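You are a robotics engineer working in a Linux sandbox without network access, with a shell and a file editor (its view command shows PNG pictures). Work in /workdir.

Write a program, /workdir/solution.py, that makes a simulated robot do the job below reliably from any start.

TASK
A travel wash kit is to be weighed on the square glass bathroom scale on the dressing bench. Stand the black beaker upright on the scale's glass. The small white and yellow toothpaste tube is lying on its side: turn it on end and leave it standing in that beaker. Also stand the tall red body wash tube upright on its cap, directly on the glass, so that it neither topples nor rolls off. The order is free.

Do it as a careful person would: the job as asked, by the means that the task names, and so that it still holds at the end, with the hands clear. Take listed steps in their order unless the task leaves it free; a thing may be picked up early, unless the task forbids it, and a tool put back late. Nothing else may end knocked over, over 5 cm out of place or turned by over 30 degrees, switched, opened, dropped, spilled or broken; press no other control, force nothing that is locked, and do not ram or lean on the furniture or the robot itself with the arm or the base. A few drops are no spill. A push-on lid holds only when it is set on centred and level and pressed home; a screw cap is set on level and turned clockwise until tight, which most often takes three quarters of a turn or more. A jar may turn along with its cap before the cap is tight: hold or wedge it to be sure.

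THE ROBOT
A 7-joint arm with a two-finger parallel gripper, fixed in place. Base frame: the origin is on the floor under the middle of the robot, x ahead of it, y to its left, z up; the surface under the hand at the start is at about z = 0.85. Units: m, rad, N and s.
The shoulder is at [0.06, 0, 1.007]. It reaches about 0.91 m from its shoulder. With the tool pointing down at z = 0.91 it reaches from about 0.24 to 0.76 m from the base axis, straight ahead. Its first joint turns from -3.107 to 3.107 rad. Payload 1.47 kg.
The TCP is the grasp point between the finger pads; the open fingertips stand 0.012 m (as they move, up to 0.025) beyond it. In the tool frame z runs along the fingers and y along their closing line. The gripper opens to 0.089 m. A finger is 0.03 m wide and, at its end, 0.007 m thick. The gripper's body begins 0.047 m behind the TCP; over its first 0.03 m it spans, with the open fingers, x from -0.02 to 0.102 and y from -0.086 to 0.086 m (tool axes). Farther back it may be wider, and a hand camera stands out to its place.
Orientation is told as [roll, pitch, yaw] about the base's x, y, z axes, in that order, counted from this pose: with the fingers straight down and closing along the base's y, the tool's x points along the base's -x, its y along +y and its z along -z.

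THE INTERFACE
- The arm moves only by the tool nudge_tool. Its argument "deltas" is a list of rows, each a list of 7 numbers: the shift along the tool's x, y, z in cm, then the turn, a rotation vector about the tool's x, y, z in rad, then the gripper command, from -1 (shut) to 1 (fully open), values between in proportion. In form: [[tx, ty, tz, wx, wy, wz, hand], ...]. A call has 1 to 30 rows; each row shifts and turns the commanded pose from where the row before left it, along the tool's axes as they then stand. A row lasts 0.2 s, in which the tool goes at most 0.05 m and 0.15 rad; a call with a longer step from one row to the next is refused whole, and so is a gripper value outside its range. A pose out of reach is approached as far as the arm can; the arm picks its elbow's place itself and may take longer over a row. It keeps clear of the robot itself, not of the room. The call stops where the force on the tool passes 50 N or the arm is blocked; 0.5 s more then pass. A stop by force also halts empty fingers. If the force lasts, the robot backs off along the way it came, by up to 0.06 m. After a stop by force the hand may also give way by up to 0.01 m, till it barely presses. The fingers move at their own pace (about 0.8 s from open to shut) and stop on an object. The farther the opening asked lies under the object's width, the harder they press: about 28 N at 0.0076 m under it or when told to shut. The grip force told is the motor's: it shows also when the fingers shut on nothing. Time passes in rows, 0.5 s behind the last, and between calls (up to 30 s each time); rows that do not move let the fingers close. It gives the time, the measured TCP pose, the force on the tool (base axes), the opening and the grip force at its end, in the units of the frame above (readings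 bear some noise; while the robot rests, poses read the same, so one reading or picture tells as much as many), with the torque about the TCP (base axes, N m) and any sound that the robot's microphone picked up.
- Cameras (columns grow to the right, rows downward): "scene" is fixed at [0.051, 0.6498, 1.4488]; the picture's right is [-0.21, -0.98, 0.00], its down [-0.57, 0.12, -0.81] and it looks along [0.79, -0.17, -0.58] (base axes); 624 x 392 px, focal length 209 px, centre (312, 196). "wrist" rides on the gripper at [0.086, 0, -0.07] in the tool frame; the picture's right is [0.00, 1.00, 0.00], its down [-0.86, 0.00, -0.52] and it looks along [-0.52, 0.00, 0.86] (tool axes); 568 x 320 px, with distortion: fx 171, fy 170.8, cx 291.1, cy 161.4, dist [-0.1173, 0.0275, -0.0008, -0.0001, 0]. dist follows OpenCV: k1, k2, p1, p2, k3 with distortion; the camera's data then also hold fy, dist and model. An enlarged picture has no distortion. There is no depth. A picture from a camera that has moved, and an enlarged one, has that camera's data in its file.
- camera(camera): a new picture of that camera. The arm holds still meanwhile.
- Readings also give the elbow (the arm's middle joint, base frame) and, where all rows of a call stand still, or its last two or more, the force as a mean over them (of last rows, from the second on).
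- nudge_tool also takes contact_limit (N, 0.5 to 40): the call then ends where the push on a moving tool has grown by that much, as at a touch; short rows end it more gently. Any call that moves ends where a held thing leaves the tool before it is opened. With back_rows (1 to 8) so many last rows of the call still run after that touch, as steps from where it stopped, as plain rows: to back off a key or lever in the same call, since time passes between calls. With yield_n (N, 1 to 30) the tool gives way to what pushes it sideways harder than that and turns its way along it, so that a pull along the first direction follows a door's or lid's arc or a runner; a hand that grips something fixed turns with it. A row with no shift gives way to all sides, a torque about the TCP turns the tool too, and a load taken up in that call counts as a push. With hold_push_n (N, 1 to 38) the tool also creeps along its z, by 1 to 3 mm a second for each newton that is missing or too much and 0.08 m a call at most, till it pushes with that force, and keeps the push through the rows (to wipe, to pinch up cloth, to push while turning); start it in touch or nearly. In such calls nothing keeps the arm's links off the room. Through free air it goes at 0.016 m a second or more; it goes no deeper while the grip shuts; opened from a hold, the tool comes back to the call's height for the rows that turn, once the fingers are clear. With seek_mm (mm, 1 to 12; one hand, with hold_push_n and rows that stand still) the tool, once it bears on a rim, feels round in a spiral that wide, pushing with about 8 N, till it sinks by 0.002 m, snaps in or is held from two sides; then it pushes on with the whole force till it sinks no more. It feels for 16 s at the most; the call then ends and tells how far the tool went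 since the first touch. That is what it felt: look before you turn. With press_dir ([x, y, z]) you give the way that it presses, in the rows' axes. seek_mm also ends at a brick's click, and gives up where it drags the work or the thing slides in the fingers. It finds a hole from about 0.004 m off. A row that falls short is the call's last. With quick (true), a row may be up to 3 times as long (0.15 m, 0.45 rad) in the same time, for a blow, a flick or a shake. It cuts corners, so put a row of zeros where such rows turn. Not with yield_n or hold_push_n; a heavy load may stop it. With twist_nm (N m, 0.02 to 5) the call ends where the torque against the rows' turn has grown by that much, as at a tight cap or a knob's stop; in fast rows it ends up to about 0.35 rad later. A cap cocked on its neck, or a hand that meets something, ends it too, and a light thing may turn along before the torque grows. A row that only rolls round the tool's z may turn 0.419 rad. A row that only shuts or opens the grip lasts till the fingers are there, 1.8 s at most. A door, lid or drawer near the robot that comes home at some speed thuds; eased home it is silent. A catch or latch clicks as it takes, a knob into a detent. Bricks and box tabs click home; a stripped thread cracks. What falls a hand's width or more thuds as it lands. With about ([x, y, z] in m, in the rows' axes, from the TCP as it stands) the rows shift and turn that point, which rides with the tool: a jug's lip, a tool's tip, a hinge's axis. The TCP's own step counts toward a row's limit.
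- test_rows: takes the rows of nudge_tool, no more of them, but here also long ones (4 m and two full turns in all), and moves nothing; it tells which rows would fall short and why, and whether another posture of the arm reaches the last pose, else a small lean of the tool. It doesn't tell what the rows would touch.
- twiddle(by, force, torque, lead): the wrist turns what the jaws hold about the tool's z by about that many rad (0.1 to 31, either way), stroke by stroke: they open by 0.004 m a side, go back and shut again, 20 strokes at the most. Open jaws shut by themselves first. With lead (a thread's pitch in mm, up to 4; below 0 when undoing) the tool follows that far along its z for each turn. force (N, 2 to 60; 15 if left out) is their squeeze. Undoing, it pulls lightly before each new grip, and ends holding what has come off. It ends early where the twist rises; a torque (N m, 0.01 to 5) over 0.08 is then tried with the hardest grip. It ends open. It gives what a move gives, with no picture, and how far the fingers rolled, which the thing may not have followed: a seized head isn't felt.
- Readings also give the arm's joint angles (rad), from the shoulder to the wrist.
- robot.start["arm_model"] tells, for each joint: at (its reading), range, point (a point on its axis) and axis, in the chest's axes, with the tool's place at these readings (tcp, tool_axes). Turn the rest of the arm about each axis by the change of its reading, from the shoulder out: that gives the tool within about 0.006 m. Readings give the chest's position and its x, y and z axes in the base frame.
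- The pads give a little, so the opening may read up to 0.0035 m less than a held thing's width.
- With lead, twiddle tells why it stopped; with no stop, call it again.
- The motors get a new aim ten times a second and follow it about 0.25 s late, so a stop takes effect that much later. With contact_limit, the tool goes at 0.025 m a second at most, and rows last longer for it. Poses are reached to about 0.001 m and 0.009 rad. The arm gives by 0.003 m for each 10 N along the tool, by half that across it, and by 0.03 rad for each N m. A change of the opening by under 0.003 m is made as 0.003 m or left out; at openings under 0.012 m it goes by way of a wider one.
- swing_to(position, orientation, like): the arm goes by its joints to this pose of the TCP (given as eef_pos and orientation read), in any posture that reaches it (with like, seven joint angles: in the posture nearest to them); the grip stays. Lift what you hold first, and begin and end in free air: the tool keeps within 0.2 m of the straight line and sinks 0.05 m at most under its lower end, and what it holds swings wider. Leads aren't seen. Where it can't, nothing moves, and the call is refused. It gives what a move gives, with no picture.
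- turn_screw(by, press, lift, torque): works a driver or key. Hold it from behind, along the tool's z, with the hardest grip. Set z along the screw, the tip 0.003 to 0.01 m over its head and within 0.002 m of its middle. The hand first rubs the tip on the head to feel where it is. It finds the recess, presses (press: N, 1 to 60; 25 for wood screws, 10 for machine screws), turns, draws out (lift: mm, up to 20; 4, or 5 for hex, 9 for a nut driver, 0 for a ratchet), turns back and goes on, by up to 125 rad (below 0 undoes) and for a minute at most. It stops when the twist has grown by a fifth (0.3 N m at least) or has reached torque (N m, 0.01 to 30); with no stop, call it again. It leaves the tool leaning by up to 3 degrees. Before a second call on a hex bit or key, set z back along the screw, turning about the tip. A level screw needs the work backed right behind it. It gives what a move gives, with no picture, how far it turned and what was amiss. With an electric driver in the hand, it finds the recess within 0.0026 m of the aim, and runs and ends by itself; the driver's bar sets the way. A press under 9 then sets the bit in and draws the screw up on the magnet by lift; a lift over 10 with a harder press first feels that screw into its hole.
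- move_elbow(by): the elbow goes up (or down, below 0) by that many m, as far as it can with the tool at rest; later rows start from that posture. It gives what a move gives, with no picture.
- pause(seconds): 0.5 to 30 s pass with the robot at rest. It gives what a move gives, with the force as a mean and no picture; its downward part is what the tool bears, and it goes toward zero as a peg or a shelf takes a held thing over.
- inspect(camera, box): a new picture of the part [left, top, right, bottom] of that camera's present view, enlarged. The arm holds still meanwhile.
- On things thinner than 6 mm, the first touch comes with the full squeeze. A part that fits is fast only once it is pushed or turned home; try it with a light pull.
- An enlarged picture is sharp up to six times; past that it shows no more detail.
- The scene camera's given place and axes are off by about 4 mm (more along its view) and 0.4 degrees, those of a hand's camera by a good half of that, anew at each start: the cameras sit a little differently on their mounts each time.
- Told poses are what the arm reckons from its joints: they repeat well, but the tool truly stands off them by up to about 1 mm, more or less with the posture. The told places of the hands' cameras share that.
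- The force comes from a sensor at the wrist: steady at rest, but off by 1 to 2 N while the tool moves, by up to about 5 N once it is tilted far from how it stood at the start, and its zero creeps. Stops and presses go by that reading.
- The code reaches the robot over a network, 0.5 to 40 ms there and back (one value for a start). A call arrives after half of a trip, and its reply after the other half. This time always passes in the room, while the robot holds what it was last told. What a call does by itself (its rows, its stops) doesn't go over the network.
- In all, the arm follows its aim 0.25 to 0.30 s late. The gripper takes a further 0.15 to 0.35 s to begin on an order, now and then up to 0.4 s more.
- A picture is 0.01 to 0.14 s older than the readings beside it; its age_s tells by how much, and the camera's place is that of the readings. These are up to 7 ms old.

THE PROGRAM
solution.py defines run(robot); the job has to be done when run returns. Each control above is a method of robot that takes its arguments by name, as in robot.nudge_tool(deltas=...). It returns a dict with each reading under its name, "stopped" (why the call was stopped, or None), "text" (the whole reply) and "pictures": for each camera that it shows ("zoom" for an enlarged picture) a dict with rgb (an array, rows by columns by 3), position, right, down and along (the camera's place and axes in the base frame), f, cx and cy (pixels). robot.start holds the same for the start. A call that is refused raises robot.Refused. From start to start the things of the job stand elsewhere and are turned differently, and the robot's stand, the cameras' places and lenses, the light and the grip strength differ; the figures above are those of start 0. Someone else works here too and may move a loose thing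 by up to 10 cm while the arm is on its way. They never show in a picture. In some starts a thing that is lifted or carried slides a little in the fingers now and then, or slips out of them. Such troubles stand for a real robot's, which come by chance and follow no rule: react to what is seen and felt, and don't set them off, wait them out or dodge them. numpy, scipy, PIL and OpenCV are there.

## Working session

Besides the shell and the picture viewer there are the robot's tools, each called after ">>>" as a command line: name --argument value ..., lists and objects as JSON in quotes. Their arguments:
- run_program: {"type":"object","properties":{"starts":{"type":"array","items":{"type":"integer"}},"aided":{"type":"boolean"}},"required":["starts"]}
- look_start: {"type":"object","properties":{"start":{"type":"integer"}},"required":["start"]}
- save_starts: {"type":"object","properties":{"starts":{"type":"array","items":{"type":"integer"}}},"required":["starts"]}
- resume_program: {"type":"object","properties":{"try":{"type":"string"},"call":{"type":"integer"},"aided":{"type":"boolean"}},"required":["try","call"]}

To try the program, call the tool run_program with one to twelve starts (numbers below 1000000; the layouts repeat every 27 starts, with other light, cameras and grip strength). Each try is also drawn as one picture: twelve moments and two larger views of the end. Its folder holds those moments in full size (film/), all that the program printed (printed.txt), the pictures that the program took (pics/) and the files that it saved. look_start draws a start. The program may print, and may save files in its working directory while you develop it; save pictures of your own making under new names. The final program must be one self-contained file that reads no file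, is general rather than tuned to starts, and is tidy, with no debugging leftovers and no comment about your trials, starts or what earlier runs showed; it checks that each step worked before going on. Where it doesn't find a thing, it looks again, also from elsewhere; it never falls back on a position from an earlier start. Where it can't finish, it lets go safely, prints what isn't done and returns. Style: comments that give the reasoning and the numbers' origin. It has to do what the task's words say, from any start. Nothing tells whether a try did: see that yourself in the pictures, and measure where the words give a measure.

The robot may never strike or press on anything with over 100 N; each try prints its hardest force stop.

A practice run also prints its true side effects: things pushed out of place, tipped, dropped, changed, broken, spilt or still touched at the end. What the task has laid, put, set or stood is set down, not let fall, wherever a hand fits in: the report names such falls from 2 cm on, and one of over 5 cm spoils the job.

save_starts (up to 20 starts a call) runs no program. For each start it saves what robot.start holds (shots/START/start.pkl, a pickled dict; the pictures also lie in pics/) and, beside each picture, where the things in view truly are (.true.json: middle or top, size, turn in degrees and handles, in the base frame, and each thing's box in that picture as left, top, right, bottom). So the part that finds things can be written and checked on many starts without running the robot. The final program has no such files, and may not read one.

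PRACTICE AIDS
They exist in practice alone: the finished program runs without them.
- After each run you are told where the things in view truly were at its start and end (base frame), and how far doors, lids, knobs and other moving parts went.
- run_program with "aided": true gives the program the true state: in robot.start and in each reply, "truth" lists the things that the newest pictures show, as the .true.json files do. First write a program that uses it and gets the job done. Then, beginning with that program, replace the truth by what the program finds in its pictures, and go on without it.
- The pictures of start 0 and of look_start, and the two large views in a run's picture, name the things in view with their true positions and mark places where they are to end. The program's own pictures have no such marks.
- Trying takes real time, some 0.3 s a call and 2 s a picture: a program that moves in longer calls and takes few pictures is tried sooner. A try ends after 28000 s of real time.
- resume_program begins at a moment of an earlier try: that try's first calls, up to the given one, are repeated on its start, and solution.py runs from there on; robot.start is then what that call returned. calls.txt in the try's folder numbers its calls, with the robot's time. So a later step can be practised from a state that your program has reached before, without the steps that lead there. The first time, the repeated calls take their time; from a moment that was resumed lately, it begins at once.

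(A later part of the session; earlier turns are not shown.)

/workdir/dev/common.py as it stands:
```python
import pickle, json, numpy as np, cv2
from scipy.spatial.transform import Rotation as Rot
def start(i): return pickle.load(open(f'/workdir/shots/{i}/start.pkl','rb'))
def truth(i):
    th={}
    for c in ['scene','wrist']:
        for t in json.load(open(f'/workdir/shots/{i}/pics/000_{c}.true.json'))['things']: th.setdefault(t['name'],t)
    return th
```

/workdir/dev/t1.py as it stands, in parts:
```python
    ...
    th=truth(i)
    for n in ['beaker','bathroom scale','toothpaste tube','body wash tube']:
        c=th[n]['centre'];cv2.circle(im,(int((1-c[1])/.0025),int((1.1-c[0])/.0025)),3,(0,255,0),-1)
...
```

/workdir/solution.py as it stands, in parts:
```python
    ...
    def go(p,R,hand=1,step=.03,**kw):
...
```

View /workdir/runs/004_start3/film.png

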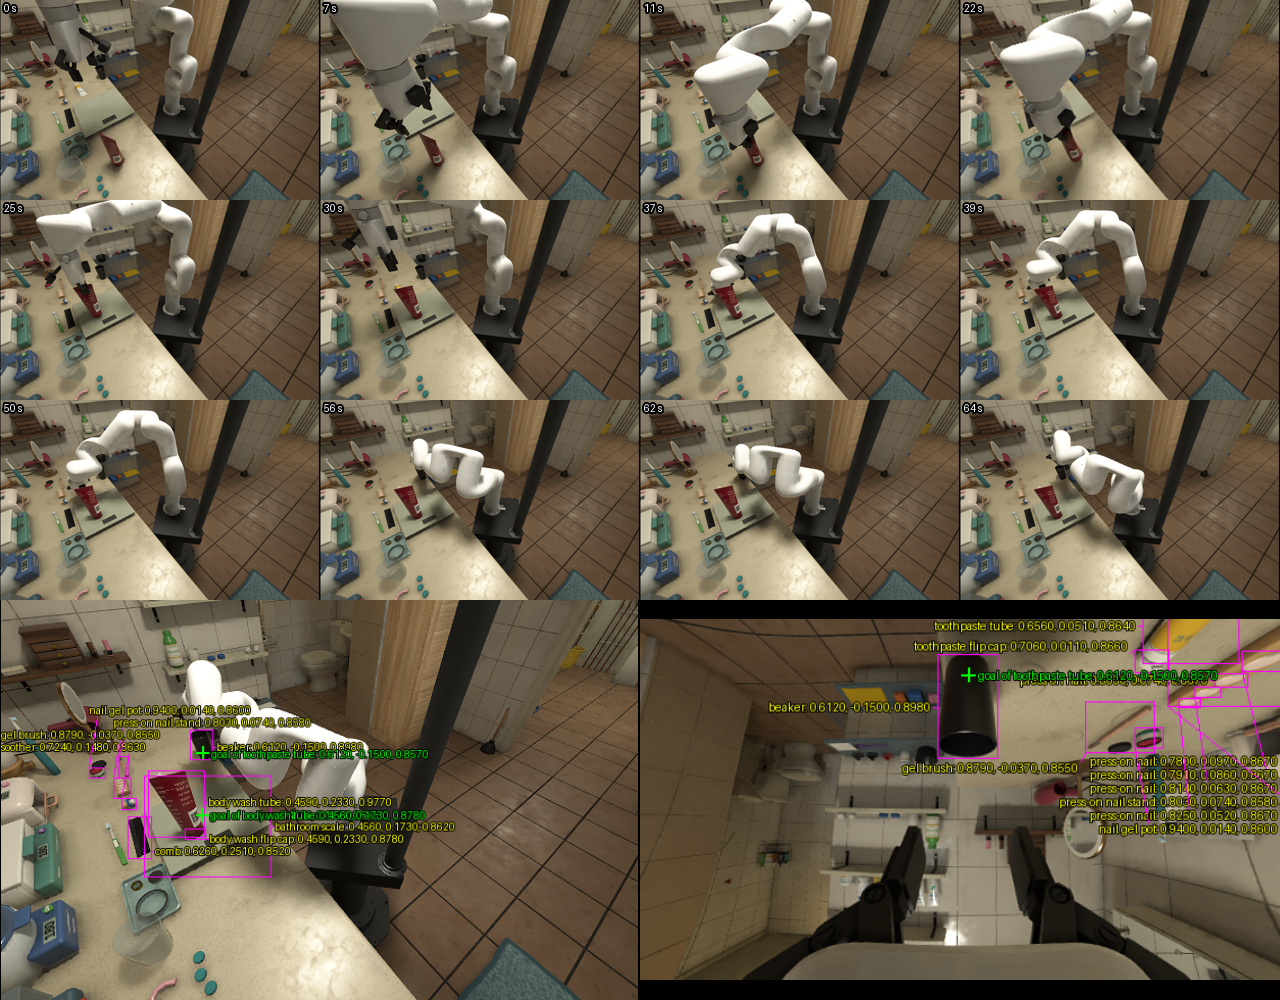

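```bash
cd /workdir; rm src/kin0.py; cat > src/a_geometry.py <<'EOF'
"""Weigh a travel wash kit: beaker on the scale, toothpaste in the beaker, body wash beside it.

The program works in rounds. Each round it looks at the bench with the hand's camera, takes the
first thing that is not as it should be, plans a grasp and a set-down that the arm can reach
without touching anything else, and carries that out, looking again before it grips and before it
lets go. A thing that was moved, dropped or knocked over is simply found anew in the next round.

Poses are 4 x 4 matrices in the base frame; units are m, rad and N.
"""
from dataclasses import dataclass, field, replace

import cv2
import numpy as np
from scipy.spatial.transform import Rotation

X, Y, Z = np.eye(3)
DEG = np.pi / 180


class Setback(Exception):
    """A step did not go as planned; the job goes on with a new look."""


# --------------------------------------------------------------------------------------------
# Poses
# --------------------------------------------------------------------------------------------

def pose(rotation=np.eye(3), position=(0, 0, 0)):
    rotation, position = np.asarray(rotation), np.asarray(position)
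    result = np.zeros(np.broadcast_shapes(rotation.shape[:-2], position.shape[:-1]) + (4, 4))
    result[..., :3, :3], result[..., :3, 3], result[..., 3, 3] = rotation, position, 1
    return result


def turn(axis, angle):
    """The pose that turns by an angle (or by each of many) about a unit axis."""
    cross = np.cross(np.eye(3), axis)
    angle = np.asarray(angle, float)[..., None, None]
    return pose(np.eye(3) + np.sin(angle) * cross + (1 - np.cos(angle)) * (cross @ cross))


def shift(offset):
    return pose(position=offset)


def inverse(poses):
    return np.linalg.inv(poses)


def apply(poses, points):
    """Points (n x 3) given in a pose's frame, in the frame that the pose is given in."""
    return points @ np.swapaxes(poses[..., :3, :3], -1, -2) + poses[..., None, :3, 3]


def rotation_vector(poses):
    return Rotation.from_matrix(poses[..., :3, :3]).as_rotvec()


def apart(first, second):
    """Distance and angle between two poses."""
    step = inverse(first) @ second
    return np.linalg.norm(step[:3, 3]), np.linalg.norm(rotation_vector(step))


def unit(vectors):
    return vectors / (np.linalg.norm(vectors, axis=-1, keepdims=True) + 1e-12)


def level(angle):
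    """The horizontal unit vector at this heading."""
    return np.stack([np.cos(angle), np.sin(angle), np.zeros_like(angle)], -1)


def heading(vector):
    return np.arctan2(vector[..., 1], vector[..., 0])


def box_distance(overshoot):
    """Signed distance to a box, from how far a point lies beyond each pair of its faces."""
    return np.linalg.norm(np.maximum(overshoot, 0), axis=-1) + np.minimum(overshoot.max(-1), 0)


# --------------------------------------------------------------------------------------------
# The things of the job and the room
# --------------------------------------------------------------------------------------------

BENCH_Z = 0.85              # from the task
GLASS_Z = BENCH_Z + 0.025   # the scale is 25 mm high
SCALE_HALF = 0.1375         # half the side of its glass
DISPLAY_AT = 0.099          # the display's middle, from the glass's middle along the scale's x
DISPLAY_HALF = (0.015, 0.036)
BEAKER_FLOOR = 0.006        # thickness of the beaker's bottom


@dataclass(frozen=True)
class Kind:
    """A thing's shape: elliptic rings along its z, which rises from the middle of its foot.

    A tube's foot is its cap, and its flat crimped end runs along its x. The sizes were measured
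    in enlarged pictures.
    """
    name: str
    rings: tuple        # (height, half width along x, half thickness along y)
    balance: float      # height of the centre of mass
    hold_from: float    # taken up from lying, the fingers stay above this height

    @property
    def length(self):
        return self.rings[-1][0]

    @property
    def radius(self):
        return max(ring[1] for ring in self.rings)

    @property
    def middle(self):
        return np.array([[0, 0, self.length / 2]])

    def section(self, height):
        rings = np.array(self.rings)
        return np.interp(height, rings[:, 0], rings[:, 1]), np.interp(height, rings[:, 0], rings[:, 2])

    def points(self, around=12, heights=None):
        """Points on the surface, ring by ring."""
        heights = np.array([ring[0] for ring in self.rings] if heights is None else heights)[:, None]
        angles = np.arange(around) * 2 * np.pi / around
        wide, thick = self.section(heights)
        return np.stack(np.broadcast_arrays(wide * np.cos(angles), thick * np.sin(angles), heights),
                        -1).reshape(-1, 3)


BEAKER = Kind("beaker", ((0, 0.0245, 0.0245), (0.095, 0.030, 0.030)), 0.042, 0.050)
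# Standing on the beaker's floor, the toothpaste is level with the rim 0.089 m above its cap.
PASTE = Kind("toothpaste tube",
             ((0, 0.0135, 0.0135), (0.022, 0.0135, 0.0135), (0.131, 0.0195, 0.001)), 0.050, 0.092)
WASH = Kind("body wash tube",
            ((0, 0.025, 0.025), (0.025, 0.025, 0.025), (0.196, 0.037, 0.001)), 0.075, 0.080)
KINDS = (BEAKER, PASTE, WASH)   # also the order of work: the tall tube comes last, out of the way


def upright(thing):
    """Whether a thing's axis is nearer to standing than to lying."""
    return thing[2, 2] > 0.7


@dataclass
class World:
    """What has been seen so far."""
    bench: np.ndarray = None    # on the bench's front edge; x runs to the wall, y to the left
    scale: np.ndarray = None    # the middle of the glass; x runs to the display
    things: dict = field(default_factory=dict)

    def without(self, kind):
        return replace(self, things={k: v for k, v in self.things.items() if k is not kind})

    def inside_glass(self, points):
        """How far the points lie inside the glass's outline (below 0 outside)."""
        return SCALE_HALF - np.abs(apply(inverse(self.scale), points)[..., :2]).max(-1)

    def ground(self, points):
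        """Height of what a thing would rest on at these points."""
        if self.scale is None:
            return np.full(points.shape[:-1], BENCH_Z)
        return np.where(self.inside_glass(points) > 0, GLASS_Z, BENCH_Z)

    def depth(self, points):
        """How far the points lie behind the bench's front edge."""
        return apply(inverse(self.bench), points)[..., 0]

    def distance(self, points):
        """From the points to the nearest obstacle."""
        height = points[..., 2] - BENCH_Z
        if self.bench is None or self.scale is None:
            return height - WASH.length - 0.03      # the tall tube may stand anywhere
        found = [height]
        in_scale = np.abs(apply(inverse(self.scale), points))
        found.append(box_distance(np.stack(
            [in_scale[..., 0] - SCALE_HALF, in_scale[..., 1] - SCALE_HALF, points[..., 2] - GLASS_Z], -1)))
        # The front 0.29 m of the bench is working space. Behind it lie small things, then come
        # appliances, then the wall with its cabinet; a mirror and a jug stand at the two ends.
        # Each is a block of (depth from, left of the scale from, to, height), measured in pictures.
        depth, left, _ = np.moveaxis(apply(inverse(self.bench), points), -1, 0)
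        left = left - (inverse(self.bench) @ self.scale)[1, 3]
        for start, right_end, left_end, top in ((0.295, -2, 2, 0.035), (0.31, 0.22, 2, 0.09),
                                                (0.46, -2, 2, 0.22), (0.62, -2, 2, 2.0),
                                                (0.29, -2, -0.58, 0.36), (0.33, 0.65, 2, 0.36)):
            found.append(box_distance(np.stack(
                [start - depth, np.maximum(right_end - left, left - left_end), height - top], -1)))
        for kind, thing in self.things.items():
            local = apply(inverse(thing), points)
            wide, thick = kind.section(local[..., 2])
            thick = np.maximum(thick, 0.6 * wide)
            spread = np.hypot(local[..., 0], local[..., 1]) + 1e-9
            outline = spread / np.hypot(local[..., 0] / wide + 1e-9, local[..., 1] / thick)
            found.append(box_distance(np.stack(
                [spread - outline, np.abs(local[..., 2] - kind.length / 2) - kind.length / 2], -1)))
        return np.min(found, 0)


EOF
cat > src/b_arm.py <<'EOF'
# --------------------------------------------------------------------------------------------
# The arm's geometry
# --------------------------------------------------------------------------------------------

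# robot.start["arm_model"], turned back to zero readings: the joints' axes are z, y, z, y, z, y, z,
# and each lies at this offset from the one before.
LINKS = np.array([[0.06, 0, 1.007], [0, 0, 0], [0, 0, 0.293], [0.0525, 0, 0],
                  [-0.0775, 0, 0.3425], [0, 0, 0], [-0.076, 0, 0.097]])
LAST_LINK_TO_TOOL = pose(np.diag([-1.0, -1, 1]), (0, 0, 0.1498))
SHOULDER = LINKS[0]
TOOL_DOWN = pose(np.diag([-1.0, 1, -1]))    # the pose that orientations are counted from
MAST = np.array([-0.105, 0.17])             # the upright pole on the robot's stand

# Only elbow-up postures well inside the joints' ranges are used. There the arm's own choice of
# posture stays close to the planned one. The elbow is straight at 0.4, the wrist at 0.
JOINT_LOW = np.array([-2.4, -1.2, -0.9, 0.76, -2.3, 0.35, -2.75])
JOINT_HIGH = np.array([2.4, 1.3, 0.9, 2.7, 2.3, 2.9, 2.75])

FULL_OPENING = 0.089
FINGER_HALF_WIDTH = 0.015
FINGER_THICKNESS = 0.007

# Balls that cover the links with some room to spare: (link, x, y, z in its frame, radius).
ARM_BALLS = np.array([
    [2, 0, 0, -0.10, 0.085], [3, 0, 0, 0, 0.115], [3, -0.0775, 0, 0.08, 0.09],
    [3, -0.0775, 0, 0.17, 0.075], [3, -0.0775, 0, 0.26, 0.085], [5, 0, 0, 0, 0.10],
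    [5, -0.076, 0, 0, 0.07], [5, -0.076, 0, 0.06, 0.055]])


def fingertip(opening):
    """How far the fingertips stand beyond the TCP.

    They swing on 55 mm links, from 0.012 m when open to 0.025 m at the most (from the task).
    """
    sideways = 0.0355 - (FULL_OPENING - opening) / 2
    return np.sqrt(0.055 ** 2 - sideways ** 2) - 0.030


def fingertip_corners(opening):
    return np.array([[x, y * (opening / 2 + FINGER_THICKNESS), fingertip(opening)]
                     for x in (-FINGER_HALF_WIDTH, FINGER_HALF_WIDTH) for y in (-1, 1)])


def hand_balls(opening):
    """Balls (x, y, z, radius) that cover the camera, the gripper's body and the fingers."""
    tip, side = fingertip(opening), opening / 2
    balls = [[0.088, 0, -0.072, 0.028], [0.06, 0, -0.105, 0.02], [0, 0, -0.14, 0.05]]
    for y in (-1, 1):
        balls += [[0, y * 0.02, -0.105, 0.046], [0, y * 0.03, -0.07, 0.028],
                  [0, y * (side + 0.022), tip - 0.068, 0.023],
                  [0, y * (side + 0.008), tip - 0.042, 0.017]]
        balls += [[x, y * (side + 0.004), tip - back, 0.005]
                  for x in (-0.011, 0.011) for back in (0.004, 0.018)]
    return np.array(balls)


def link_poses(joints):
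    """For n postures, the poses of the seven links and of the tool (n x 8 x 4 x 4)."""
    poses, current = [], np.eye(4)
    for index in range(7):
        current = current @ shift(LINKS[index]) @ turn(Y if index % 2 else Z, joints[:, index])
        poses.append(current)
    return np.stack(poses + [current @ LAST_LINK_TO_TOOL], 1)


def azimuth(position):
    return heading(position - SHOULDER)


def solve(targets, seeds=None):
    """Postures for n tool poses by damped least squares, and which of them are usable."""
    if seeds is None:
        seeds = np.tile([0, 0, 0, 1.7, 0, 1.3, 0], (len(targets), 1))
        seeds[:, 0] = azimuth(targets[:, :3, 3] - 0.2 * targets[:, :3, 2])
        roll = inverse(link_poses(seeds)[:, 7]) @ targets
        seeds[:, 6] = np.arctan2(roll[:, 1, 0] - roll[:, 0, 1], roll[:, 0, 0] + roll[:, 1, 1])
    joints = np.array(seeds, float)
    lever = 0.3     # weighs an error of angle against one of position
    for step in range(30):
        links = link_poses(joints)
        tool = links[:, 7]
        miss = np.hstack([targets[:, :3, 3] - tool[:, :3, 3],
                          lever * rotation_vector(targets @ inverse(tool))])
        axes = np.stack([links[:, index, :3, 1 if index % 2 else 2] for index in range(7)], 1)
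        columns = np.concatenate([np.cross(axes, tool[:, None, :3, 3] - links[:, :7, :3, 3]),
                                  lever * axes], 2)
        rows = np.swapaxes(columns, 1, 2)
        # The spare freedom is spent on keeping the third joint at 0, which holds the elbow up.
        pull = np.zeros_like(joints)
        pull[:, 2] = -0.5 * joints[:, 2] * (step < 24)
        weights = np.linalg.solve(rows @ columns + 1e-4 * np.eye(6),
                                  miss[..., None] - rows @ pull[..., None])
        change = (columns @ weights)[..., 0] + pull
        joints += change * np.minimum(1, 0.4 / (np.abs(change).max(1, keepdims=True) + 1e-9))
        joints[:, 3] = np.maximum(joints[:, 3], 0.6)
        joints[:, 6] = (joints[:, 6] + np.pi) % (2 * np.pi) - np.pi
    in_range = ((joints > JOINT_LOW) & (joints < JOINT_HIGH)).all(1)
    return joints, in_range & (np.linalg.norm(miss, axis=1) < 5e-4)


def strain(joints):
    """A cost that grows as a posture comes within 0.6 rad of the bounds."""
    room = np.minimum(joints - JOINT_LOW, JOINT_HIGH - joints)
    return (np.maximum(1 - room / 0.6, 0) ** 2).sum(-1) + 0.15 * np.abs(joints[..., 4])


def clearance(world, joints, opening, load=None):
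    """For n postures, the least room round the arm, the hand and the points of what it holds."""
    links = link_poses(joints)
    hand = hand_balls(opening)
    arm = np.concatenate([apply(links[:, int(ball[0])], ball[None, 1:4]) for ball in ARM_BALLS], 1)
    centres = np.concatenate([arm, apply(links[:, 7], hand[:, :3])], 1)
    radii = np.concatenate([ARM_BALLS[:, 4], hand[:, 3]])
    if load is not None:
        centres = np.concatenate([centres, apply(links[:, 7], load)], 1)
        radii = np.concatenate([radii, np.full(len(load), 0.006)])
    room = np.minimum(world.distance(centres), np.linalg.norm(centres[..., :2] - MAST, axis=-1) - 0.03)
    # From the wrist on, the arm could also meet its own column and shoulder.
    above = np.maximum(centres[:, 5:, 2] - SHOULDER[2], 0)
    column = np.hypot(np.linalg.norm(centres[:, 5:, :2] - SHOULDER[:2], axis=-1), above) - 0.11
    room[:, 5:] = np.minimum(room[:, 5:], column)
    return (room - radii).min(1)


EOF
cat > src/c_plan.py <<'EOF'
# --------------------------------------------------------------------------------------------
# Planning
# --------------------------------------------------------------------------------------------

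TIP_CLEARANCE = 0.003   # under the fingertips; the arm and the cameras err by about 1 mm each
CARRY_Z = GLASS_Z + 0.015   # a carried thing's lowest point: just clear of the scale's edge
STAND_OFF = 0.08        # back along the tool, from where it looks at what it is about to take


@dataclass
class Grasp:
    tool: np.ndarray    # the tool's pose in the thing's frame
    width: float        # of the thing between the fingers
    gap: float          # the opening to come in and to leave with
    cost: float


@dataclass
class Goals:
    """Poses that a thing may be set down in."""
    poses: np.ndarray
    costs: np.ndarray
    hover: float        # how far above them it arrives
    final: bool         # False where it is only laid down to be taken up in a better way


@dataclass
class Plan:
    grasp: Grasp
    goals: Goals
    start: np.ndarray   # the posture at the stand-off


def standing_grasps(kind):
    """From above, leaning about the closing line as far as the reach calls for."""
    grasps = []
    for degrees in range(0, 360, 15 if kind is BEAKER else 90):
        # A tube is best pinched by its flat faces; across the crimp there is little room to spare.
        flat = kind is not BEAKER and degrees % 180 == 0
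        for lean in np.array([0, 12, -12, 24, -24, 36, -36, 48]) * DEG:
            # The thing's top stays 0.015 m or more from the gripper's body.
            depth = (0.030 if flat else 0.022) - 0.012 * abs(np.sin(lean))
            wide, thick = kind.section(kind.length - depth - (0.025 if flat else 0))
            width = 2 * (thick if flat else max(wide, kind.section(kind.length)[0]))
            tool = shift((kind.length - depth) * Z) @ turn(Z, degrees * DEG) @ turn(Y, lean) @ TOOL_DOWN
            grasps.append(Grasp(tool, width, min(width + 0.04, FULL_OPENING),
                                abs(lean) + (0 if flat or kind is BEAKER else 1.5)))
    return grasps


def lying_grasps(kind, thing, world, to_stand):
    """Across a lying thing, whose y points up.

    To stand it up, the tool takes its top end and points towards its foot by some 40 degrees:
    after the quarter turn it then points down by as much. To lay it elsewhere, any lean will do.
    """
    if to_stand:
        leans, places = (40, 50, 30, 20), (kind.hold_from,)
    else:
        leans, places = (0, 15, -15, 30, -30, 45, -45), kind.balance + np.array([-0.015, -0.04, 0.015, 0.04])
    grasps = []
    for lowest in places:
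        wide = kind.section(lowest + 0.03)[0]
        gap = min(2 * wide + 0.024, FULL_OPENING)
        for camera_side in (-1, 1):
            down = pose(np.column_stack([camera_side * Z, -camera_side * X, -Y]))
            for lean in np.array(leans) * DEG:
                for roll in np.array([0, 8, -8, 16, -16]) * DEG:
                    tool = turn(Z, roll) @ turn(X, -lean) @ down
                    out = turn(Z, roll)[:3, 1]
                    shut = apply(tool, fingertip_corners(2 * wide))
                    # The fingertips reach 0.02 m past the axis, or as far as the ground allows.
                    past = 0.02
                    tool = shift((lowest - shut[:, 2].min()) * Z - ((shut @ out).min() + past) * out) @ tool
                    corners = apply(thing @ tool, np.vstack([fingertip_corners(w) for w in (2 * wide, gap)]))
                    short = max((world.ground(corners) + TIP_CLEARANCE - corners[:, 2]).max(), 0)
                    if past - short < 0.004:
                        continue
                    cost = abs(lean - 40 * DEG) if to_stand else abs(lean) + 20 * abs(lowest - places[0])
                    grasps.append(Grasp(shift(short * out) @ tool, 2 * wide, gap,
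                                        cost + 4 * abs(roll) + 30 * short))
    return grasps


def glass_goals(kind, world):
    """Upright on the glass, off the display and a hand's width from the other thing."""
    steps = np.arange(-3, 4) * 0.025
    local = np.array([[x, y, 0] for x in steps for y in steps])
    off_display = box_distance(np.abs(local[:, :2] - (DISPLAY_AT, 0)) - DISPLAY_HALF) > 0.04
    spots = apply(world.scale, local[off_display])
    # The beaker belongs on the right half and the tall tube on the left, 0.13 m apart, or the
    # other way round if that is where the tube comes from: then neither path crosses the other.
    left = world.bench[:3, 1]
    if WASH in world.things and (world.things[WASH][:3, 3] - world.scale[:3, 3]) @ left < -0.02:
        left = -left
    wished = world.scale[:3, 3] + 0.065 * left * (1 if kind is WASH else -1)
    costs = 10 * np.linalg.norm(spots - wished, axis=1)
    costs += 20 * np.maximum(0.09 - world.depth(spots), 0)      # the glass may overhang the bench
    other = world.things.get(WASH if kind is BEAKER else BEAKER)
    if other is not None and upright(other):
        costs += 40 * np.maximum(0.125 - np.linalg.norm((spots - other[:3, 3])[:, :2], axis=1), 0)
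    body = spots[:, None] + kind.points() + 0.03 * Z
    costs[world.without(kind).distance(body).min(1) < 0.02] = np.inf
    best = [index for index in np.argsort(costs)[:8] if np.isfinite(costs[index])]
    return spun(spots[best], costs[best], np.eye(4), CARRY_Z - GLASS_Z, True)


def beaker_goals(world):
    """On the beaker's floor, arriving 0.02 m above its rim."""
    spot = world.things[BEAKER][:3, 3] + BEAKER_FLOOR * Z
    return spun(spot[None], np.zeros(1), np.eye(4), BEAKER.length - BEAKER_FLOOR + 0.02, True)


def lying_pose(kind):
    """Lying on z = 0 with its middle over the origin, its top end towards x and its y up."""
    return pose(np.column_stack([Y, Z, X]), (-kind.length / 2, 0, kind.rings[0][2]))


def spun(spots, costs, attitude, hover, final):
    """Goals at these spots, in steps of 15 degrees about the vertical."""
    turns = turn(Z, np.arange(24) * 15 * DEG) @ attitude
    return Goals((shift(spots)[:, None] @ turns).reshape(-1, 4, 4), np.repeat(costs, len(turns)),
                 hover, final)


def laying_goals(kind, world):
    """Lying on a free part of the bench or the glass, with the top end towards the robot."""
    middle = (inverse(world.bench) @ world.scale)[1, 3]
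    local = [[depth, middle + left, 0] for depth in (0.11, 0.15, 0.19)
             for left in np.arange(-12, 13) * 0.04]
    spots = apply(world.bench, np.array(local))
    spots[:, 2] = world.ground(spots)
    goals = spun(spots, np.zeros(len(spots)), lying_pose(kind), 0.03, False)
    # The thing, with 0.03 m round it for the fingers, lies all on one level and clear of the rest.
    outline = np.array([[x, 0, z] for x in np.array([-1, 0, 1]) * (kind.radius + 0.03)
                        for z in np.linspace(-0.02, kind.length + 0.03, 7)])
    points = apply(goals.poses, outline)
    ground = world.ground(points)
    points[..., 2] = ground + 0.03
    free = ((np.ptp(ground, axis=1) == 0) & (world.depth(points).min(1) > 0.02)
            & (world.without(kind).distance(points).min(1) > 0.012))
    top = apply(goals.poses, 2 * kind.middle)[:, 0]
    outward = np.sum(goals.poses[:, :3, 2] * level(azimuth(top)), 1)
    costs = (1.5 * outward + 5 * np.abs(np.linalg.norm((top - SHOULDER)[:, :2], axis=1) - 0.55)
             + 2 * np.linalg.norm(top - world.things[kind][:3, 3], axis=1))
    best = [index for index in np.argsort(costs) if free[index]][:60]
    return replace(goals, poses=goals.poses[best], costs=costs[best])


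def reachable(world, tools, opening, seeds=None):
    """Postures for these tool poses, and their costs: infinite where they can't be had."""
    joints, usable = solve(tools, seeds)
    usable &= clearance(world, joints, opening) > 0
    return joints, np.where(usable, strain(joints), np.inf)


def lift_of(kind, thing):
    """How far a thing is first raised straight up."""
    return max(CARRY_Z - apply(thing, kind.points())[:, 2].min(), 0.012)


def carry_path(world, kind, held, start, end, opening):
    """Tool poses from one posture to another with a thing held, and a cost; None if blocked.

    The tool turns as the joints would turn it, which keeps the wrist inside its range. The thing
    goes straight over the bench and as low as the way allows, so that a slip is a short fall.
    """
    part = np.linspace(0, 1, 25)
    seeds = start + part[:, None] * (end - start)
    tools = link_poses(seeds)[:, 7]
    load = apply(held, kind.points(heights=np.linspace(0, kind.length, 6)))
    middle = apply(tools @ held, kind.middle)[:, 0]
    lowest = apply(tools, load)[..., 2].min(1)
    track = middle[0] + part[:, None] * (middle[-1] - middle[0])
    away = np.minimum(1, np.minimum(part, 1 - part) / 0.17)
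    span = np.linalg.norm((middle[-1] - middle[0])[:2])
    inward = np.clip(0.12 - world.depth(track), 0, 0.3 * span) * away   # away from the bench's edge
    track += inward[:, None] * world.bench[:3, 0]
    for extra, climb in ((0, 0.85), (0, 0.5), (0.025, 0.5), (0.06, 0.3), (0.11, 0.17), (0.2, 0.17)):
        height = lowest[0] + (lowest[-1] - lowest[0]) * np.minimum(part / climb, 1) + extra * away
        track[:, 2] = middle[:, 2] + height - lowest
        path = shift(track - middle) @ tools
        joints, usable = solve(path, seeds)
        smooth = np.abs(np.diff(joints, axis=0)).max() < 0.4
        if usable[1:].all() and smooth and clearance(world, joints, opening, load)[1:].min() > 0:
            return path, 8 * extra + 0.1 * np.abs(end - start).sum()
    return None


def plan_set_down(world, kind, grasp, held, start, goals, tries=4):
    """The best (cost, carry path, goal) for a held thing from this posture on, or None."""
    if not len(goals.poses):
        return None
    tools = goals.poses @ inverse(held)
    _, costs = reachable(world, tools, grasp.gap)
    good = np.flatnonzero(np.isfinite(costs))
    if not len(good):
        return None
    above, cost_above = reachable(world, shift(goals.hover * Z) @ tools[good], grasp.width)
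    _, cost_leaving = reachable(world, leaving(tools[good]), grasp.gap, above)
    costs = goals.costs[good] + (costs[good] + cost_above + cost_leaving) / 2
    order = np.argsort(costs + 0.1 * np.abs(above - start).sum(1))
    options = []
    for index in order[:tries]:
        if np.isfinite(costs[index]):
            carry = carry_path(world, kind, held, start, above[index], grasp.width)
            if carry is not None:
                options.append((costs[index] + carry[1], carry[0], goals.poses[good[index]]))
                if carry[1] < 0.6:
                    break
    return min(options, key=lambda option: option[0], default=None)


def leaving(tools):
    """Where the hand draws back to, until the fingertips are clear of what they held."""
    return tools @ shift(-0.075 * Z)


def plan_with(world, kind, grasps, goals):
    """The cheapest grasp that can be reached and from which one of the goals can be reached."""
    if not grasps:
        return None
    thing, rest = world.things[kind], world.without(kind)
    tools = thing @ np.array([grasp.tool for grasp in grasps])
    gap = max(grasp.gap for grasp in grasps)
    at, cost_at = reachable(rest, tools, gap)
    before, cost_before = reachable(rest, tools @ shift(-STAND_OFF * Z), gap, at)
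    lifted, cost_lifted = reachable(rest, shift(lift_of(kind, thing) * Z) @ tools, gap, at)
    costs = np.array([grasp.cost for grasp in grasps]) + (cost_at + cost_before + cost_lifted) / 2
    best, best_cost, found = None, np.inf, 0
    for index in np.argsort(costs)[:16]:
        if costs[index] >= best_cost or found == 3:
            break
        grasp = grasps[index]
        option = plan_set_down(rest, kind, grasp, inverse(grasp.tool), lifted[index], goals)
        if option is not None:
            found += 1
            if costs[index] + option[0] < best_cost:
                best, best_cost = Plan(grasp, goals, before[index]), costs[index] + option[0]
    return best


def plan_move(world, kind):
    """How to bring a thing to its place or, failing that, to where it can be taken up better."""
    thing = world.things[kind]
    goals = beaker_goals(world) if kind is PASTE else glass_goals(kind, world)
    if upright(thing):
        plan = plan_with(world, kind, standing_grasps(kind), goals)
    else:
        plan = (plan_with(world, kind, lying_grasps(kind, thing, world, True), goals)
                or plan_with(world, kind, lying_grasps(kind, thing, world, False),
                             laying_goals(kind, world)))
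    if plan is None:
        raise Setback(f"no clear way to move the {kind.name}")
    return plan


def plan_travel(world, start, end, opening):
    """Postures that take the empty hand from one posture to another without a touch."""
    def raised(joints, angle):
        return joints - angle * np.eye(7)[1]

    def folded(joints):
        return np.array([joints[0], -0.3, 0, 1.5, 0, 1.7, joints[6]])

    routes = [[]] + [[raised(start, first), raised(end, second)]
                     for first, second in ((0, 0.25), (0.25, 0), (0.25, 0.25), (0.5, 0.5))]
    routes += [[raised(start, angle), folded(start), folded(end), raised(end, angle)]
               for angle in (0, 0.25)]
    best, best_room = None, 0
    for route in routes:
        stops = [start] + route + [end]
        joints = np.vstack([np.linspace(a, b, 30) for a, b in zip(stops, stops[1:])])
        # 0.04 m of room is wanted; less only close to the two ends, where the hand is near its work.
        tcp = link_poses(joints)[:, 7, :3, 3]
        from_ends = np.minimum(*(np.linalg.norm(tcp - tcp[index], axis=1) for index in (0, -1)))
        room = clearance(world, joints, opening)
        room += np.maximum(0.04 - min(room[0], room[-1]) - 0.3 * from_ends, 0)
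        if room.min() > best_room:
            best, best_room = stops, room.min()
        if best_room > 0.038:
            break
    if best is None or best_room < 0.015:
        raise Setback("no clear way for the arm")
    return best


EOF
cat > dev/plan_test.py <<'EOF'
import sys,time
from common import *
src=''.join(open(f'/workdir/src/{n}.py').read() for n in ['a_geometry','b_arm','c_plan'])
exec(src)
np.set_printoptions(precision=2,suppress=True,linewidth=150)
# bench frames per layout: normal heading (deg), distance of the edge
def bench_of(i):
    a={6:0,12:0,24:0,26:0,19:90}.get(i,45)*DEG
    return a
def true_pose(kind,t):
    c=np.array(t['centre']);y=t['yaw']*DEG
    if kind is PASTE:
        return shift([c[0]+.004*np.cos(y),c[1]+.004*np.sin(y),c[2]-.014])@turn(Z,y+np.pi)@lying_pose(kind)
    return shift([c[0],c[1],t['foot_top_z'][0]-(.008 if kind is WASH else 0)])@turn(Z,y)
def world_of(i):
    th=truth(i);w=World()
    a=bench_of(i)
    d=EDGE[i]
    w.bench=turn(Z,a)@shift([d,0,.85])
    s=th['bathroom scale'];w.scale=shift([*s['centre'][:2],GLASS_Z])@turn(Z,s['yaw']*DEG-np.pi/2)
    for k in KINDS:w.things[k]=true_pose(k,th[k.name])
    return w
EDGE={}
for i in range(27):
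    c=start(i)['pictures']['scene'];a=bench_of(i);th=truth(i)
    s=np.array(th['bathroom scale']['centre']);l=s@level(a+np.pi/2)
    ds=np.arange(.15,.45,.002);ls=l+np.arange(-.6,.5,.01)
    P=ds[:,None,None]*level(a)+ls[None,:,None]*level(a+np.pi/2)+.85*Z-c['position']
    z=np.maximum(P@c['along'],.01);u=c['cx']+c['f']*(P@c['right'])/z;v=c['cy']+c['f']*(P@c['down'])/z
    g=cv2.remap(c['rgb'],u.astype('f4'),v.astype('f4'),1).astype(float).mean(2)
    EDGE[i]=ds[2:-2][np.argmax(np.clip(g[4:]-g[:-4],-30,30).sum(1))]
if __name__=='__main__':
  for i in (map(int,sys.argv[1:]) if sys.argv[1:] else range(27)):
    w=world_of(i);out=f'{i} edge {EDGE[i]:.3f} depths {[round(float(w.depth(apply(w.things[k],k.middle))[0]),2) for k in KINDS]}';t0=time.time()
    todo=list(KINDS)
    for step in range(6):
        if not todo:break
        k=todo[0]
        try: p=plan_move(w,k)
        except Setback as e: out+=f' | {e}';todo.pop(0);continue
        tool=w.things[k]@p.grasp.tool
        q,_=solve((shift(lift_of(k,w.things[k])*Z)@tool)[None],p.start[None])
        c,path,goal=plan_set_down(w.without(k),k,p.grasp,inverse(p.grasp.tool),q[0],p.goals)
        out+=f' | {k.name[:4]}{"" if p.goals.final else " RELAY"} lean {np.degrees(np.arccos(-tool[2,2])):.0f} g{p.grasp.cost:.1f} s{strain(q[0]):.1f} c{c:.1f}'
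        w.things[k]=goal
        if p.goals.final: todo.pop(0)
    print(out,'%.0fs'%(time.time()-t0),flush=True)
EOF
cd dev; python3 plan_test.py
```

```text
0 edge 0.292 depths [0.12, 0.19, 0.22] | beak lean 0 g0.0 s0.0 c0.2 | toot RELAY lean 30 g0.8 s0.4 c0.2 | toot RELAY lean 15 g0.5 s0.6 c-0.5 | toot RELAY lean 15 g0.5 s0.0 c-0.8 | toot RELAY lean 15 g0.5 s0.0 c-0.8 | toot RELAY lean 15 g0.5 s0.0 c-0.8 2s
1 edge 0.296 depths [0.18, 0.1, 0.22] | beak lean 0 g0.0 s0.0 c0.3 | toot RELAY lean 30 g0.8 s0.5 c0.2 | toot RELAY lean 15 g0.5 s0.1 c-0.7 | toot RELAY lean 15 g0.5 s0.0 c-0.9 | toot RELAY lean 15 g0.5 s0.0 c-0.9 | toot RELAY lean 15 g0.5 s0.0 c-0.9 2s
2 edge 0.286 depths [0.21, 0.16, 0.1] | beak lean 0 g0.0 s0.0 c0.3 | toot RELAY lean 0 g0.3 s0.1 c-0.4 | toot RELAY lean 0 g0.3 s0.0 c-1.1 | toot RELAY lean 0 g0.3 s0.0 c-1.2 | toot RELAY lean 0 g0.3 s0.0 c-1.2 | toot RELAY lean 0 g0.3 s0.0 c-1.2 2s
3 edge 0.296 depths [0.03, 0.21, 0.2] | beak lean 0 g0.0 s0.0 c0.2 | toot RELAY lean 0 g0.3 s0.1 c-1.0 | toot RELAY lean 0 g0.3 s0.0 c-1.1 | toot RELAY lean 0 g0.3 s0.0 c-1.1 | toot RELAY lean 0 g0.3 s0.0 c-1.1 | toot RELAY lean 0 g0.3 s0.0 c-1.1 2s
4 edge 0.300 depths [0.08, 0.17, 0.18] | beak lean 0 g0.0 s0.0 c0.3 | toot RELAY lean 15 g0.5 s0.9 c0.6 | toot RELAY lean 0 g0.3 s0.0 c-1.1 | toot RELAY lean 0 g0.3 s0.0 c-1.1 | toot RELAY lean 0 g0.3 s0.0 c-1.1 | toot RELAY lean 0 g0.3 s0.0 c-1.1 2s
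5 edge 0.294 depths [0.24, 0.1, 0.22] | beak lean 0 g0.0 s0.1 c0.3 | toot RELAY lean 0 g0.3 s0.0 c-0.4 | toot RELAY lean 0 g0.3 s0.0 c-1.1 | toot RELAY lean 0 g0.3 s0.0 c-1.2 | toot RELAY lean 0 g0.3 s0.0 c-1.2 | toot RELAY lean 0 g0.3 s0.0 c-1.2 2s
6 edge 0.242 depths [0.24, 0.18, 0.2] | beak lean 0 g0.0 s0.0 c0.3 | toot RELAY lean 0 g0.3 s0.0 c-0.4 | toot RELAY lean 0 g0.3 s0.0 c-1.1 | toot RELAY lean 0 g0.3 s0.0 c-1.2 | toot RELAY lean 0 g0.3 s0.0 c-1.2 | toot RELAY lean 0 g0.3 s0.0 c-1.2 2s
7 edge 0.350 depths [0.03, 0.09, 0.17] | beak lean 0 g0.0 s0.0 c0.2 | toot RELAY lean 15 g0.5 s0.2 c-0.2 | toot RELAY lean 0 g0.3 s0.0 c-0.9 | toot RELAY lean 0 g0.3 s0.0 c-1.1 | toot RELAY lean 0 g0.3 s0.0 c-1.1 | toot RELAY lean 0 g0.3 s0.0 c-1.1 2s
8 edge 0.392 depths [0.05, 0.18, 0.13] | beak lean 0 g0.0 s0.0 c0.2 | toot RELAY lean 0 g0.3 s0.0 c-0.3 | toot RELAY lean 0 g0.3 s0.0 c-1.1 | toot RELAY lean 0 g0.3 s0.0 c-1.1 | toot RELAY lean 0 g0.3 s0.0 c-1.1 | toot RELAY lean 0 g0.3 s0.0 c-1.1 2s
9 edge 0.348 depths [0.12, 0.1, 0.1] | beak lean 0 g0.0 s0.0 c0.2 | toot RELAY lean 0 g0.3 s0.0 c-1.0 | toot RELAY lean 0 g0.3 s0.0 c-1.1 | toot RELAY lean 0 g0.3 s0.0 c-1.1 | toot RELAY lean 0 g0.3 s0.0 c-1.1 | toot RELAY lean 0 g0.3 s0.0 c-1.1 2s
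10 edge 0.340 depths [0.16, 0.09, 0.21] | beak lean 12 g0.2 s0.1 c0.4 | toot RELAY lean 17 g1.7 s0.9 c1.5 | toot RELAY lean 0 g0.3 s0.0 c-1.1 | toot RELAY lean 0 g0.3 s0.0 c-1.1 | toot RELAY lean 0 g0.3 s0.0 c-1.1 | toot RELAY lean 0 g0.3 s0.0 c-1.1 2s
11 edge 0.346 depths [0.15, 0.06, 0.06] | beak lean 12 g0.2 s0.1 c0.5 | toot RELAY lean 0 g0.8 s0.1 c-0.0 | toot RELAY lean 0 g0.3 s0.0 c-1.1 | toot RELAY lean 0 g0.3 s0.0 c-1.2 | toot RELAY lean 0 g0.3 s0.0 c-1.2 | toot RELAY lean 0 g0.3 s0.0 c-1.2 2s
12 edge 0.238 depths [0.17, 0.05, 0.24] | beak lean 0 g0.0 s0.0 c0.6 | toot RELAY lean 0 g0.3 s0.1 c-0.1 | toot RELAY lean 0 g0.3 s0.0 c-1.1 | toot RELAY lean 0 g0.3 s0.0 c-1.1 | toot RELAY lean 0 g0.3 s0.0 c-1.1 | toot RELAY lean 0 g0.3 s0.0 c-1.1 2s
13 edge 0.294 depths [0.11, 0.22, 0.15] | beak lean 0 g0.0 s0.0 c0.5 | toot RELAY lean 0 g0.3 s0.0 c-1.0 | toot RELAY lean 0 g0.3 s0.0 c-1.1 | toot RELAY lean 0 g0.3 s0.0 c-1.1 | toot RELAY lean 0 g0.3 s0.0 c-1.1 | toot RELAY lean 0 g0.3 s0.0 c-1.1 2s
14 edge 0.292 depths [0.19, 0.23, 0.23] | beak lean 24 g0.4 s0.1 c0.6 | toot RELAY lean 0 g0.3 s0.1 c-0.3 | toot RELAY lean 0 g0.3 s0.0 c-1.0 | toot RELAY lean 0 g0.3 s0.0 c-1.1 | toot RELAY lean 0 g0.3 s0.0 c-1.1 | toot RELAY lean 0 g0.3 s0.0 c-1.1 2s
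15 edge 0.354 depths [0.18, 0.08, 0.21] | beak lean 12 g0.2 s0.1 c0.4 | toot RELAY lean 15 g0.5 s0.0 c-0.7 | toot RELAY lean 15 g0.5 s0.0 c-0.8 | toot RELAY lean 15 g0.5 s0.0 c-0.8 | toot RELAY lean 15 g0.5 s0.0 c-0.8 | toot RELAY lean 15 g0.5 s0.0 c-0.8 2s
16 edge 0.294 depths [0.21, 0.09, 0.15] | beak lean 0 g0.0 s0.0 c0.3 | toot RELAY lean 30 g1.4 s0.3 c0.4 | toot RELAY lean 15 g1.1 s0.1 c-0.5 | toot RELAY lean 15 g0.5 s0.2 c-0.7 | toot RELAY lean 15 g0.5 s0.0 c-0.8 | toot RELAY lean 15 g0.5 s0.0 c-0.8 2s
17 edge 0.350 depths [0.06, 0.21, 0.11] | beak lean 24 g0.4 s0.1 c0.9 | toot RELAY lean 15 g0.5 s0.1 c-0.7 | toot RELAY lean 15 g0.5 s0.0 c-0.9 | toot RELAY lean 15 g0.5 s0.0 c-0.9 | toot RELAY lean 15 g0.5 s0.0 c-0.9 | toot RELAY lean 15 g0.5 s0.0 c-0.9 2s
18 edge 0.352 depths [0.02, 0.1, 0.09] | beak lean 0 g0.0 s0.0 c0.2 | toot RELAY lean 15 g1.1 s0.4 c-0.4 | toot RELAY lean 15 g0.5 s0.1 c-0.7 | toot RELAY lean 15 g0.5 s0.0 c-0.8 | toot RELAY lean 15 g0.5 s0.0 c-0.8 | toot RELAY lean 15 g0.5 s0.0 c-0.8 2s
19 edge 0.238 depths [0.14, 0.1, 0.17] | beak lean 0 g0.0 s0.0 c0.3 | toot RELAY lean 15 g0.5 s0.2 c-0.2 | toot RELAY lean 0 g0.3 s0.0 c-1.2 | toot RELAY lean 0 g0.3 s0.0 c-1.2 | toot RELAY lean 0 g0.3 s0.0 c-1.2 | toot RELAY lean 0 g0.3 s0.0 c-1.2 2s
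20 edge 0.294 depths [0.22, 0.07, 0.24] | beak lean 36 g0.6 s0.4 c0.9 | toot RELAY lean 30 g0.8 s0.8 c0.4 | toot RELAY lean 30 g0.8 s0.3 c0.1 | toot RELAY lean 30 g0.8 s0.3 c0.1 | toot RELAY lean 30 g0.8 s0.3 c0.1 | toot RELAY lean 30 g0.8 s0.3 c0.1 2s
21 edge 0.202 depths [0.14, 0.23, 0.32] | beak lean 0 g0.0 s0.0 c0.3 | toot RELAY lean 0 g0.3 s0.1 c-0.2 | toot RELAY lean 0 g0.3 s0.0 c-1.2 | toot RELAY lean 0 g0.3 s0.0 c-1.2 | toot RELAY lean 0 g0.3 s0.0 c-1.2 | toot RELAY lean 0 g0.3 s0.0 c-1.2 2s
22 edge 0.338 depths [0.11, 0.24, 0.19] | beak lean 0 g0.0 s0.0 c0.2 | toot RELAY lean 30 g0.8 s0.8 c0.3 | toot RELAY lean 15 g0.5 s0.4 c-0.5 | toot RELAY lean 15 g0.5 s0.0 c-0.8 | toot RELAY lean 15 g0.5 s0.0 c-0.8 | toot RELAY lean 15 g0.5 s0.0 c-0.8 2s
23 edge 0.296 depths [0.14, 0.2, 0.13] | beak lean 0 g0.0 s0.1 c0.3 | toot RELAY lean 0 g0.3 s0.0 c-0.4 | toot RELAY lean 0 g0.3 s0.0 c-0.6 | toot RELAY lean 0 g0.3 s0.0 c-0.6 | toot RELAY lean 0 g0.3 s0.0 c-0.6 | toot RELAY lean 0 g0.3 s0.0 c-0.6 2s
24 edge 0.238 depths [0.11, 0.05, 0.06] | beak lean 12 g0.2 s0.0 c0.7 | toot RELAY lean 0 g0.3 s0.0 c-0.1 | toot RELAY lean 0 g0.3 s0.0 c-1.2 | toot RELAY lean 0 g0.3 s0.0 c-1.2 | toot RELAY lean 0 g0.3 s0.0 c-1.2 | toot RELAY lean 0 g0.3 s0.0 c-1.2 2s
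25 edge 0.342 depths [0.18, 0.1, 0.18] | beak lean 12 g0.2 s0.0 c0.3 | no clear way to move the toothpaste tube | body lean 0 g0.0 s0.0 c0.9 2s
26 edge 0.256 depths [0.07, 0.23, 0.11] | beak lean 0 g0.0 s0.0 c0.2 | toot RELAY lean 45 g1.1 s0.5 c0.5 | toot RELAY lean 0 g0.3 s0.0 c-1.1 | toot RELAY lean 0 g0.3 s0.0 c-1.1 | toot RELAY lean 0 g0.3 s0.0 c-1.2 | toot RELAY lean 0 g0.3 s0.0 c-1.2 2s
```

```bash
cd /workdir; ls src dev; sed -i 's/tool = turn(Z, roll) @ turn(X, -lean) @ down/tool = turn(Z, roll) @ turn(X, lean) @ down/' src/c_plan.py; cd dev; python3 plan_test.py | sed 's/edge.*depths [^|]*//' | cut -c1-190
```

```text
dev:
common.py
plan_test.py
t1.py

src:
a_geometry.py
b_arm.py
c_plan.py
0 | beak lean 0 g0.0 s0.0 c0.2 | toot lean 20 g0.6 s0.1 c0.6 | body lean 0 g0.0 s0.0 c0.9 1s
1 | beak lean 0 g0.0 s0.0 c0.3 | toot lean 40 g0.3 s0.1 c0.6 | body lean 0 g0.0 s0.0 c0.8 1s
2 | beak lean 0 g0.0 s0.0 c0.3 | toot lean 40 g0.3 s0.1 c0.6 | body lean 0 g0.0 s0.0 c0.9 1s
3 | beak lean 0 g0.0 s0.0 c0.2 | toot lean 20 g0.6 s0.2 c0.5 | body lean 0 g0.0 s0.0 c0.8 1s
4 | beak lean 0 g0.0 s0.0 c0.3 | toot RELAY lean 15 g0.5 s0.9 c0.6 | toot lean 40 g0.3 s0.3 c0.6 | body lean 0 g0.0 s0.0 c0.8 2s
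5 | beak lean 0 g0.0 s0.1 c0.3 | toot RELAY lean 0 g0.3 s0.0 c-0.4 | toot lean 40 g0.3 s0.3 c0.6 | body lean 0 g0.0 s0.0 c0.8 2s
6 | beak lean 0 g0.0 s0.0 c0.3 | toot RELAY lean 0 g0.3 s0.0 c-0.4 | toot lean 40 g0.3 s0.3 c0.6 | body lean 0 g0.0 s0.0 c0.8 1s
7 | beak lean 0 g0.0 s0.0 c0.2 | toot lean 40 g0.3 s0.2 c0.5 | body lean 0 g0.0 s0.0 c0.8 1s
8 | beak lean 0 g0.0 s0.0 c0.2 | toot lean 20 g0.6 s0.1 c0.6 | body lean 24 g0.4 s0.0 c0.4 1s
9 | beak lean 0 g0.0 s0.0 c0.2 | toot lean 20 g0.6 s0.2 c0.6 | body lean 0 g0.0 s0.0 c0.9 1s
10 | beak lean 12 g0.2 s0.1 c0.4 | toot RELAY lean 17 g1.7 s0.9 c1.5 | toot lean 20 g0.6 s0.2 c0.6 | body lean 0 g0.0 s0.0 c0.3 2s
11 | beak lean 12 g0.2 s0.1 c0.5 | toot RELAY lean 0 g0.8 s0.1 c-0.0 | toot lean 20 g0.6 s0.2 c0.6 | body lean 0 g0.0 s0.0 c0.9 2s
12 | beak lean 0 g0.0 s0.0 c0.6 | toot lean 40 g0.3 s0.1 c0.5 | body lean 0 g0.0 s0.0 c0.8 1s
13 | beak lean 0 g0.0 s0.0 c0.5 | toot lean 20 g0.6 s0.3 c0.5 | body lean 0 g0.0 s0.0 c0.4 1s
14 | beak lean 24 g0.4 s0.1 c0.6 | toot lean 21 g1.3 s0.3 c0.7 | body lean 0 g0.0 s0.0 c0.9 1s
15 | beak lean 12 g0.2 s0.1 c0.4 | toot lean 20 g0.6 s0.2 c0.6 | body lean 0 g0.0 s0.0 c0.9 1s
16 | beak lean 0 g0.0 s0.0 c0.3 | toot lean 30 g0.5 s0.2 c0.5 | body lean 0 g0.0 s0.0 c0.9 1s
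17 | beak lean 24 g0.4 s0.1 c0.9 | toot lean 20 g0.6 s0.2 c0.6 | body lean 0 g0.0 s0.0 c0.8 1s
18 | beak lean 0 g0.0 s0.0 c0.2 | toot lean 20 g0.6 s0.1 c0.6 | body lean 0 g0.0 s0.0 c0.1 1s
19 | beak lean 0 g0.0 s0.0 c0.3 | toot RELAY lean 15 g0.5 s0.2 c-0.2 | toot lean 20 g0.6 s0.7 c0.7 | body lean 0 g0.0 s0.0 c0.8 2s
20 | beak lean 36 g0.6 s0.4 c0.9 | toot lean 20 g0.6 s0.3 c0.6 | body lean 0 g0.0 s0.0 c0.9 1s
21 | beak lean 0 g0.0 s0.0 c0.3 | toot RELAY lean 0 g0.3 s0.1 c-0.2 | toot lean 40 g0.3 s0.2 c0.6 | no clear way to move the body wash tube 8s
22 | beak lean 0 g0.0 s0.0 c0.2 | toot lean 40 g0.3 s0.2 c0.5 | body lean 0 g0.0 s0.0 c0.8 1s
23 | beak lean 0 g0.0 s0.1 c0.3 | toot lean 21 g1.3 s0.1 c1.0 | body lean 12 g0.2 s0.0 c0.9 1s
24 | beak lean 12 g0.2 s0.0 c0.7 | toot lean 30 g0.5 s0.0 c0.8 | body lean 12 g0.2 s0.1 c0.9 1s
25 | beak lean 12 g0.2 s0.0 c0.3 | no clear way to move the toothpaste tube | body lean 0 g0.0 s0.0 c0.9 2s
26 | beak lean 0 g0.0 s0.0 c0.2 | toot lean 30 g0.5 s0.4 c0.6 | body lean 0 g0.0 s0.0 c0.9 1s
```

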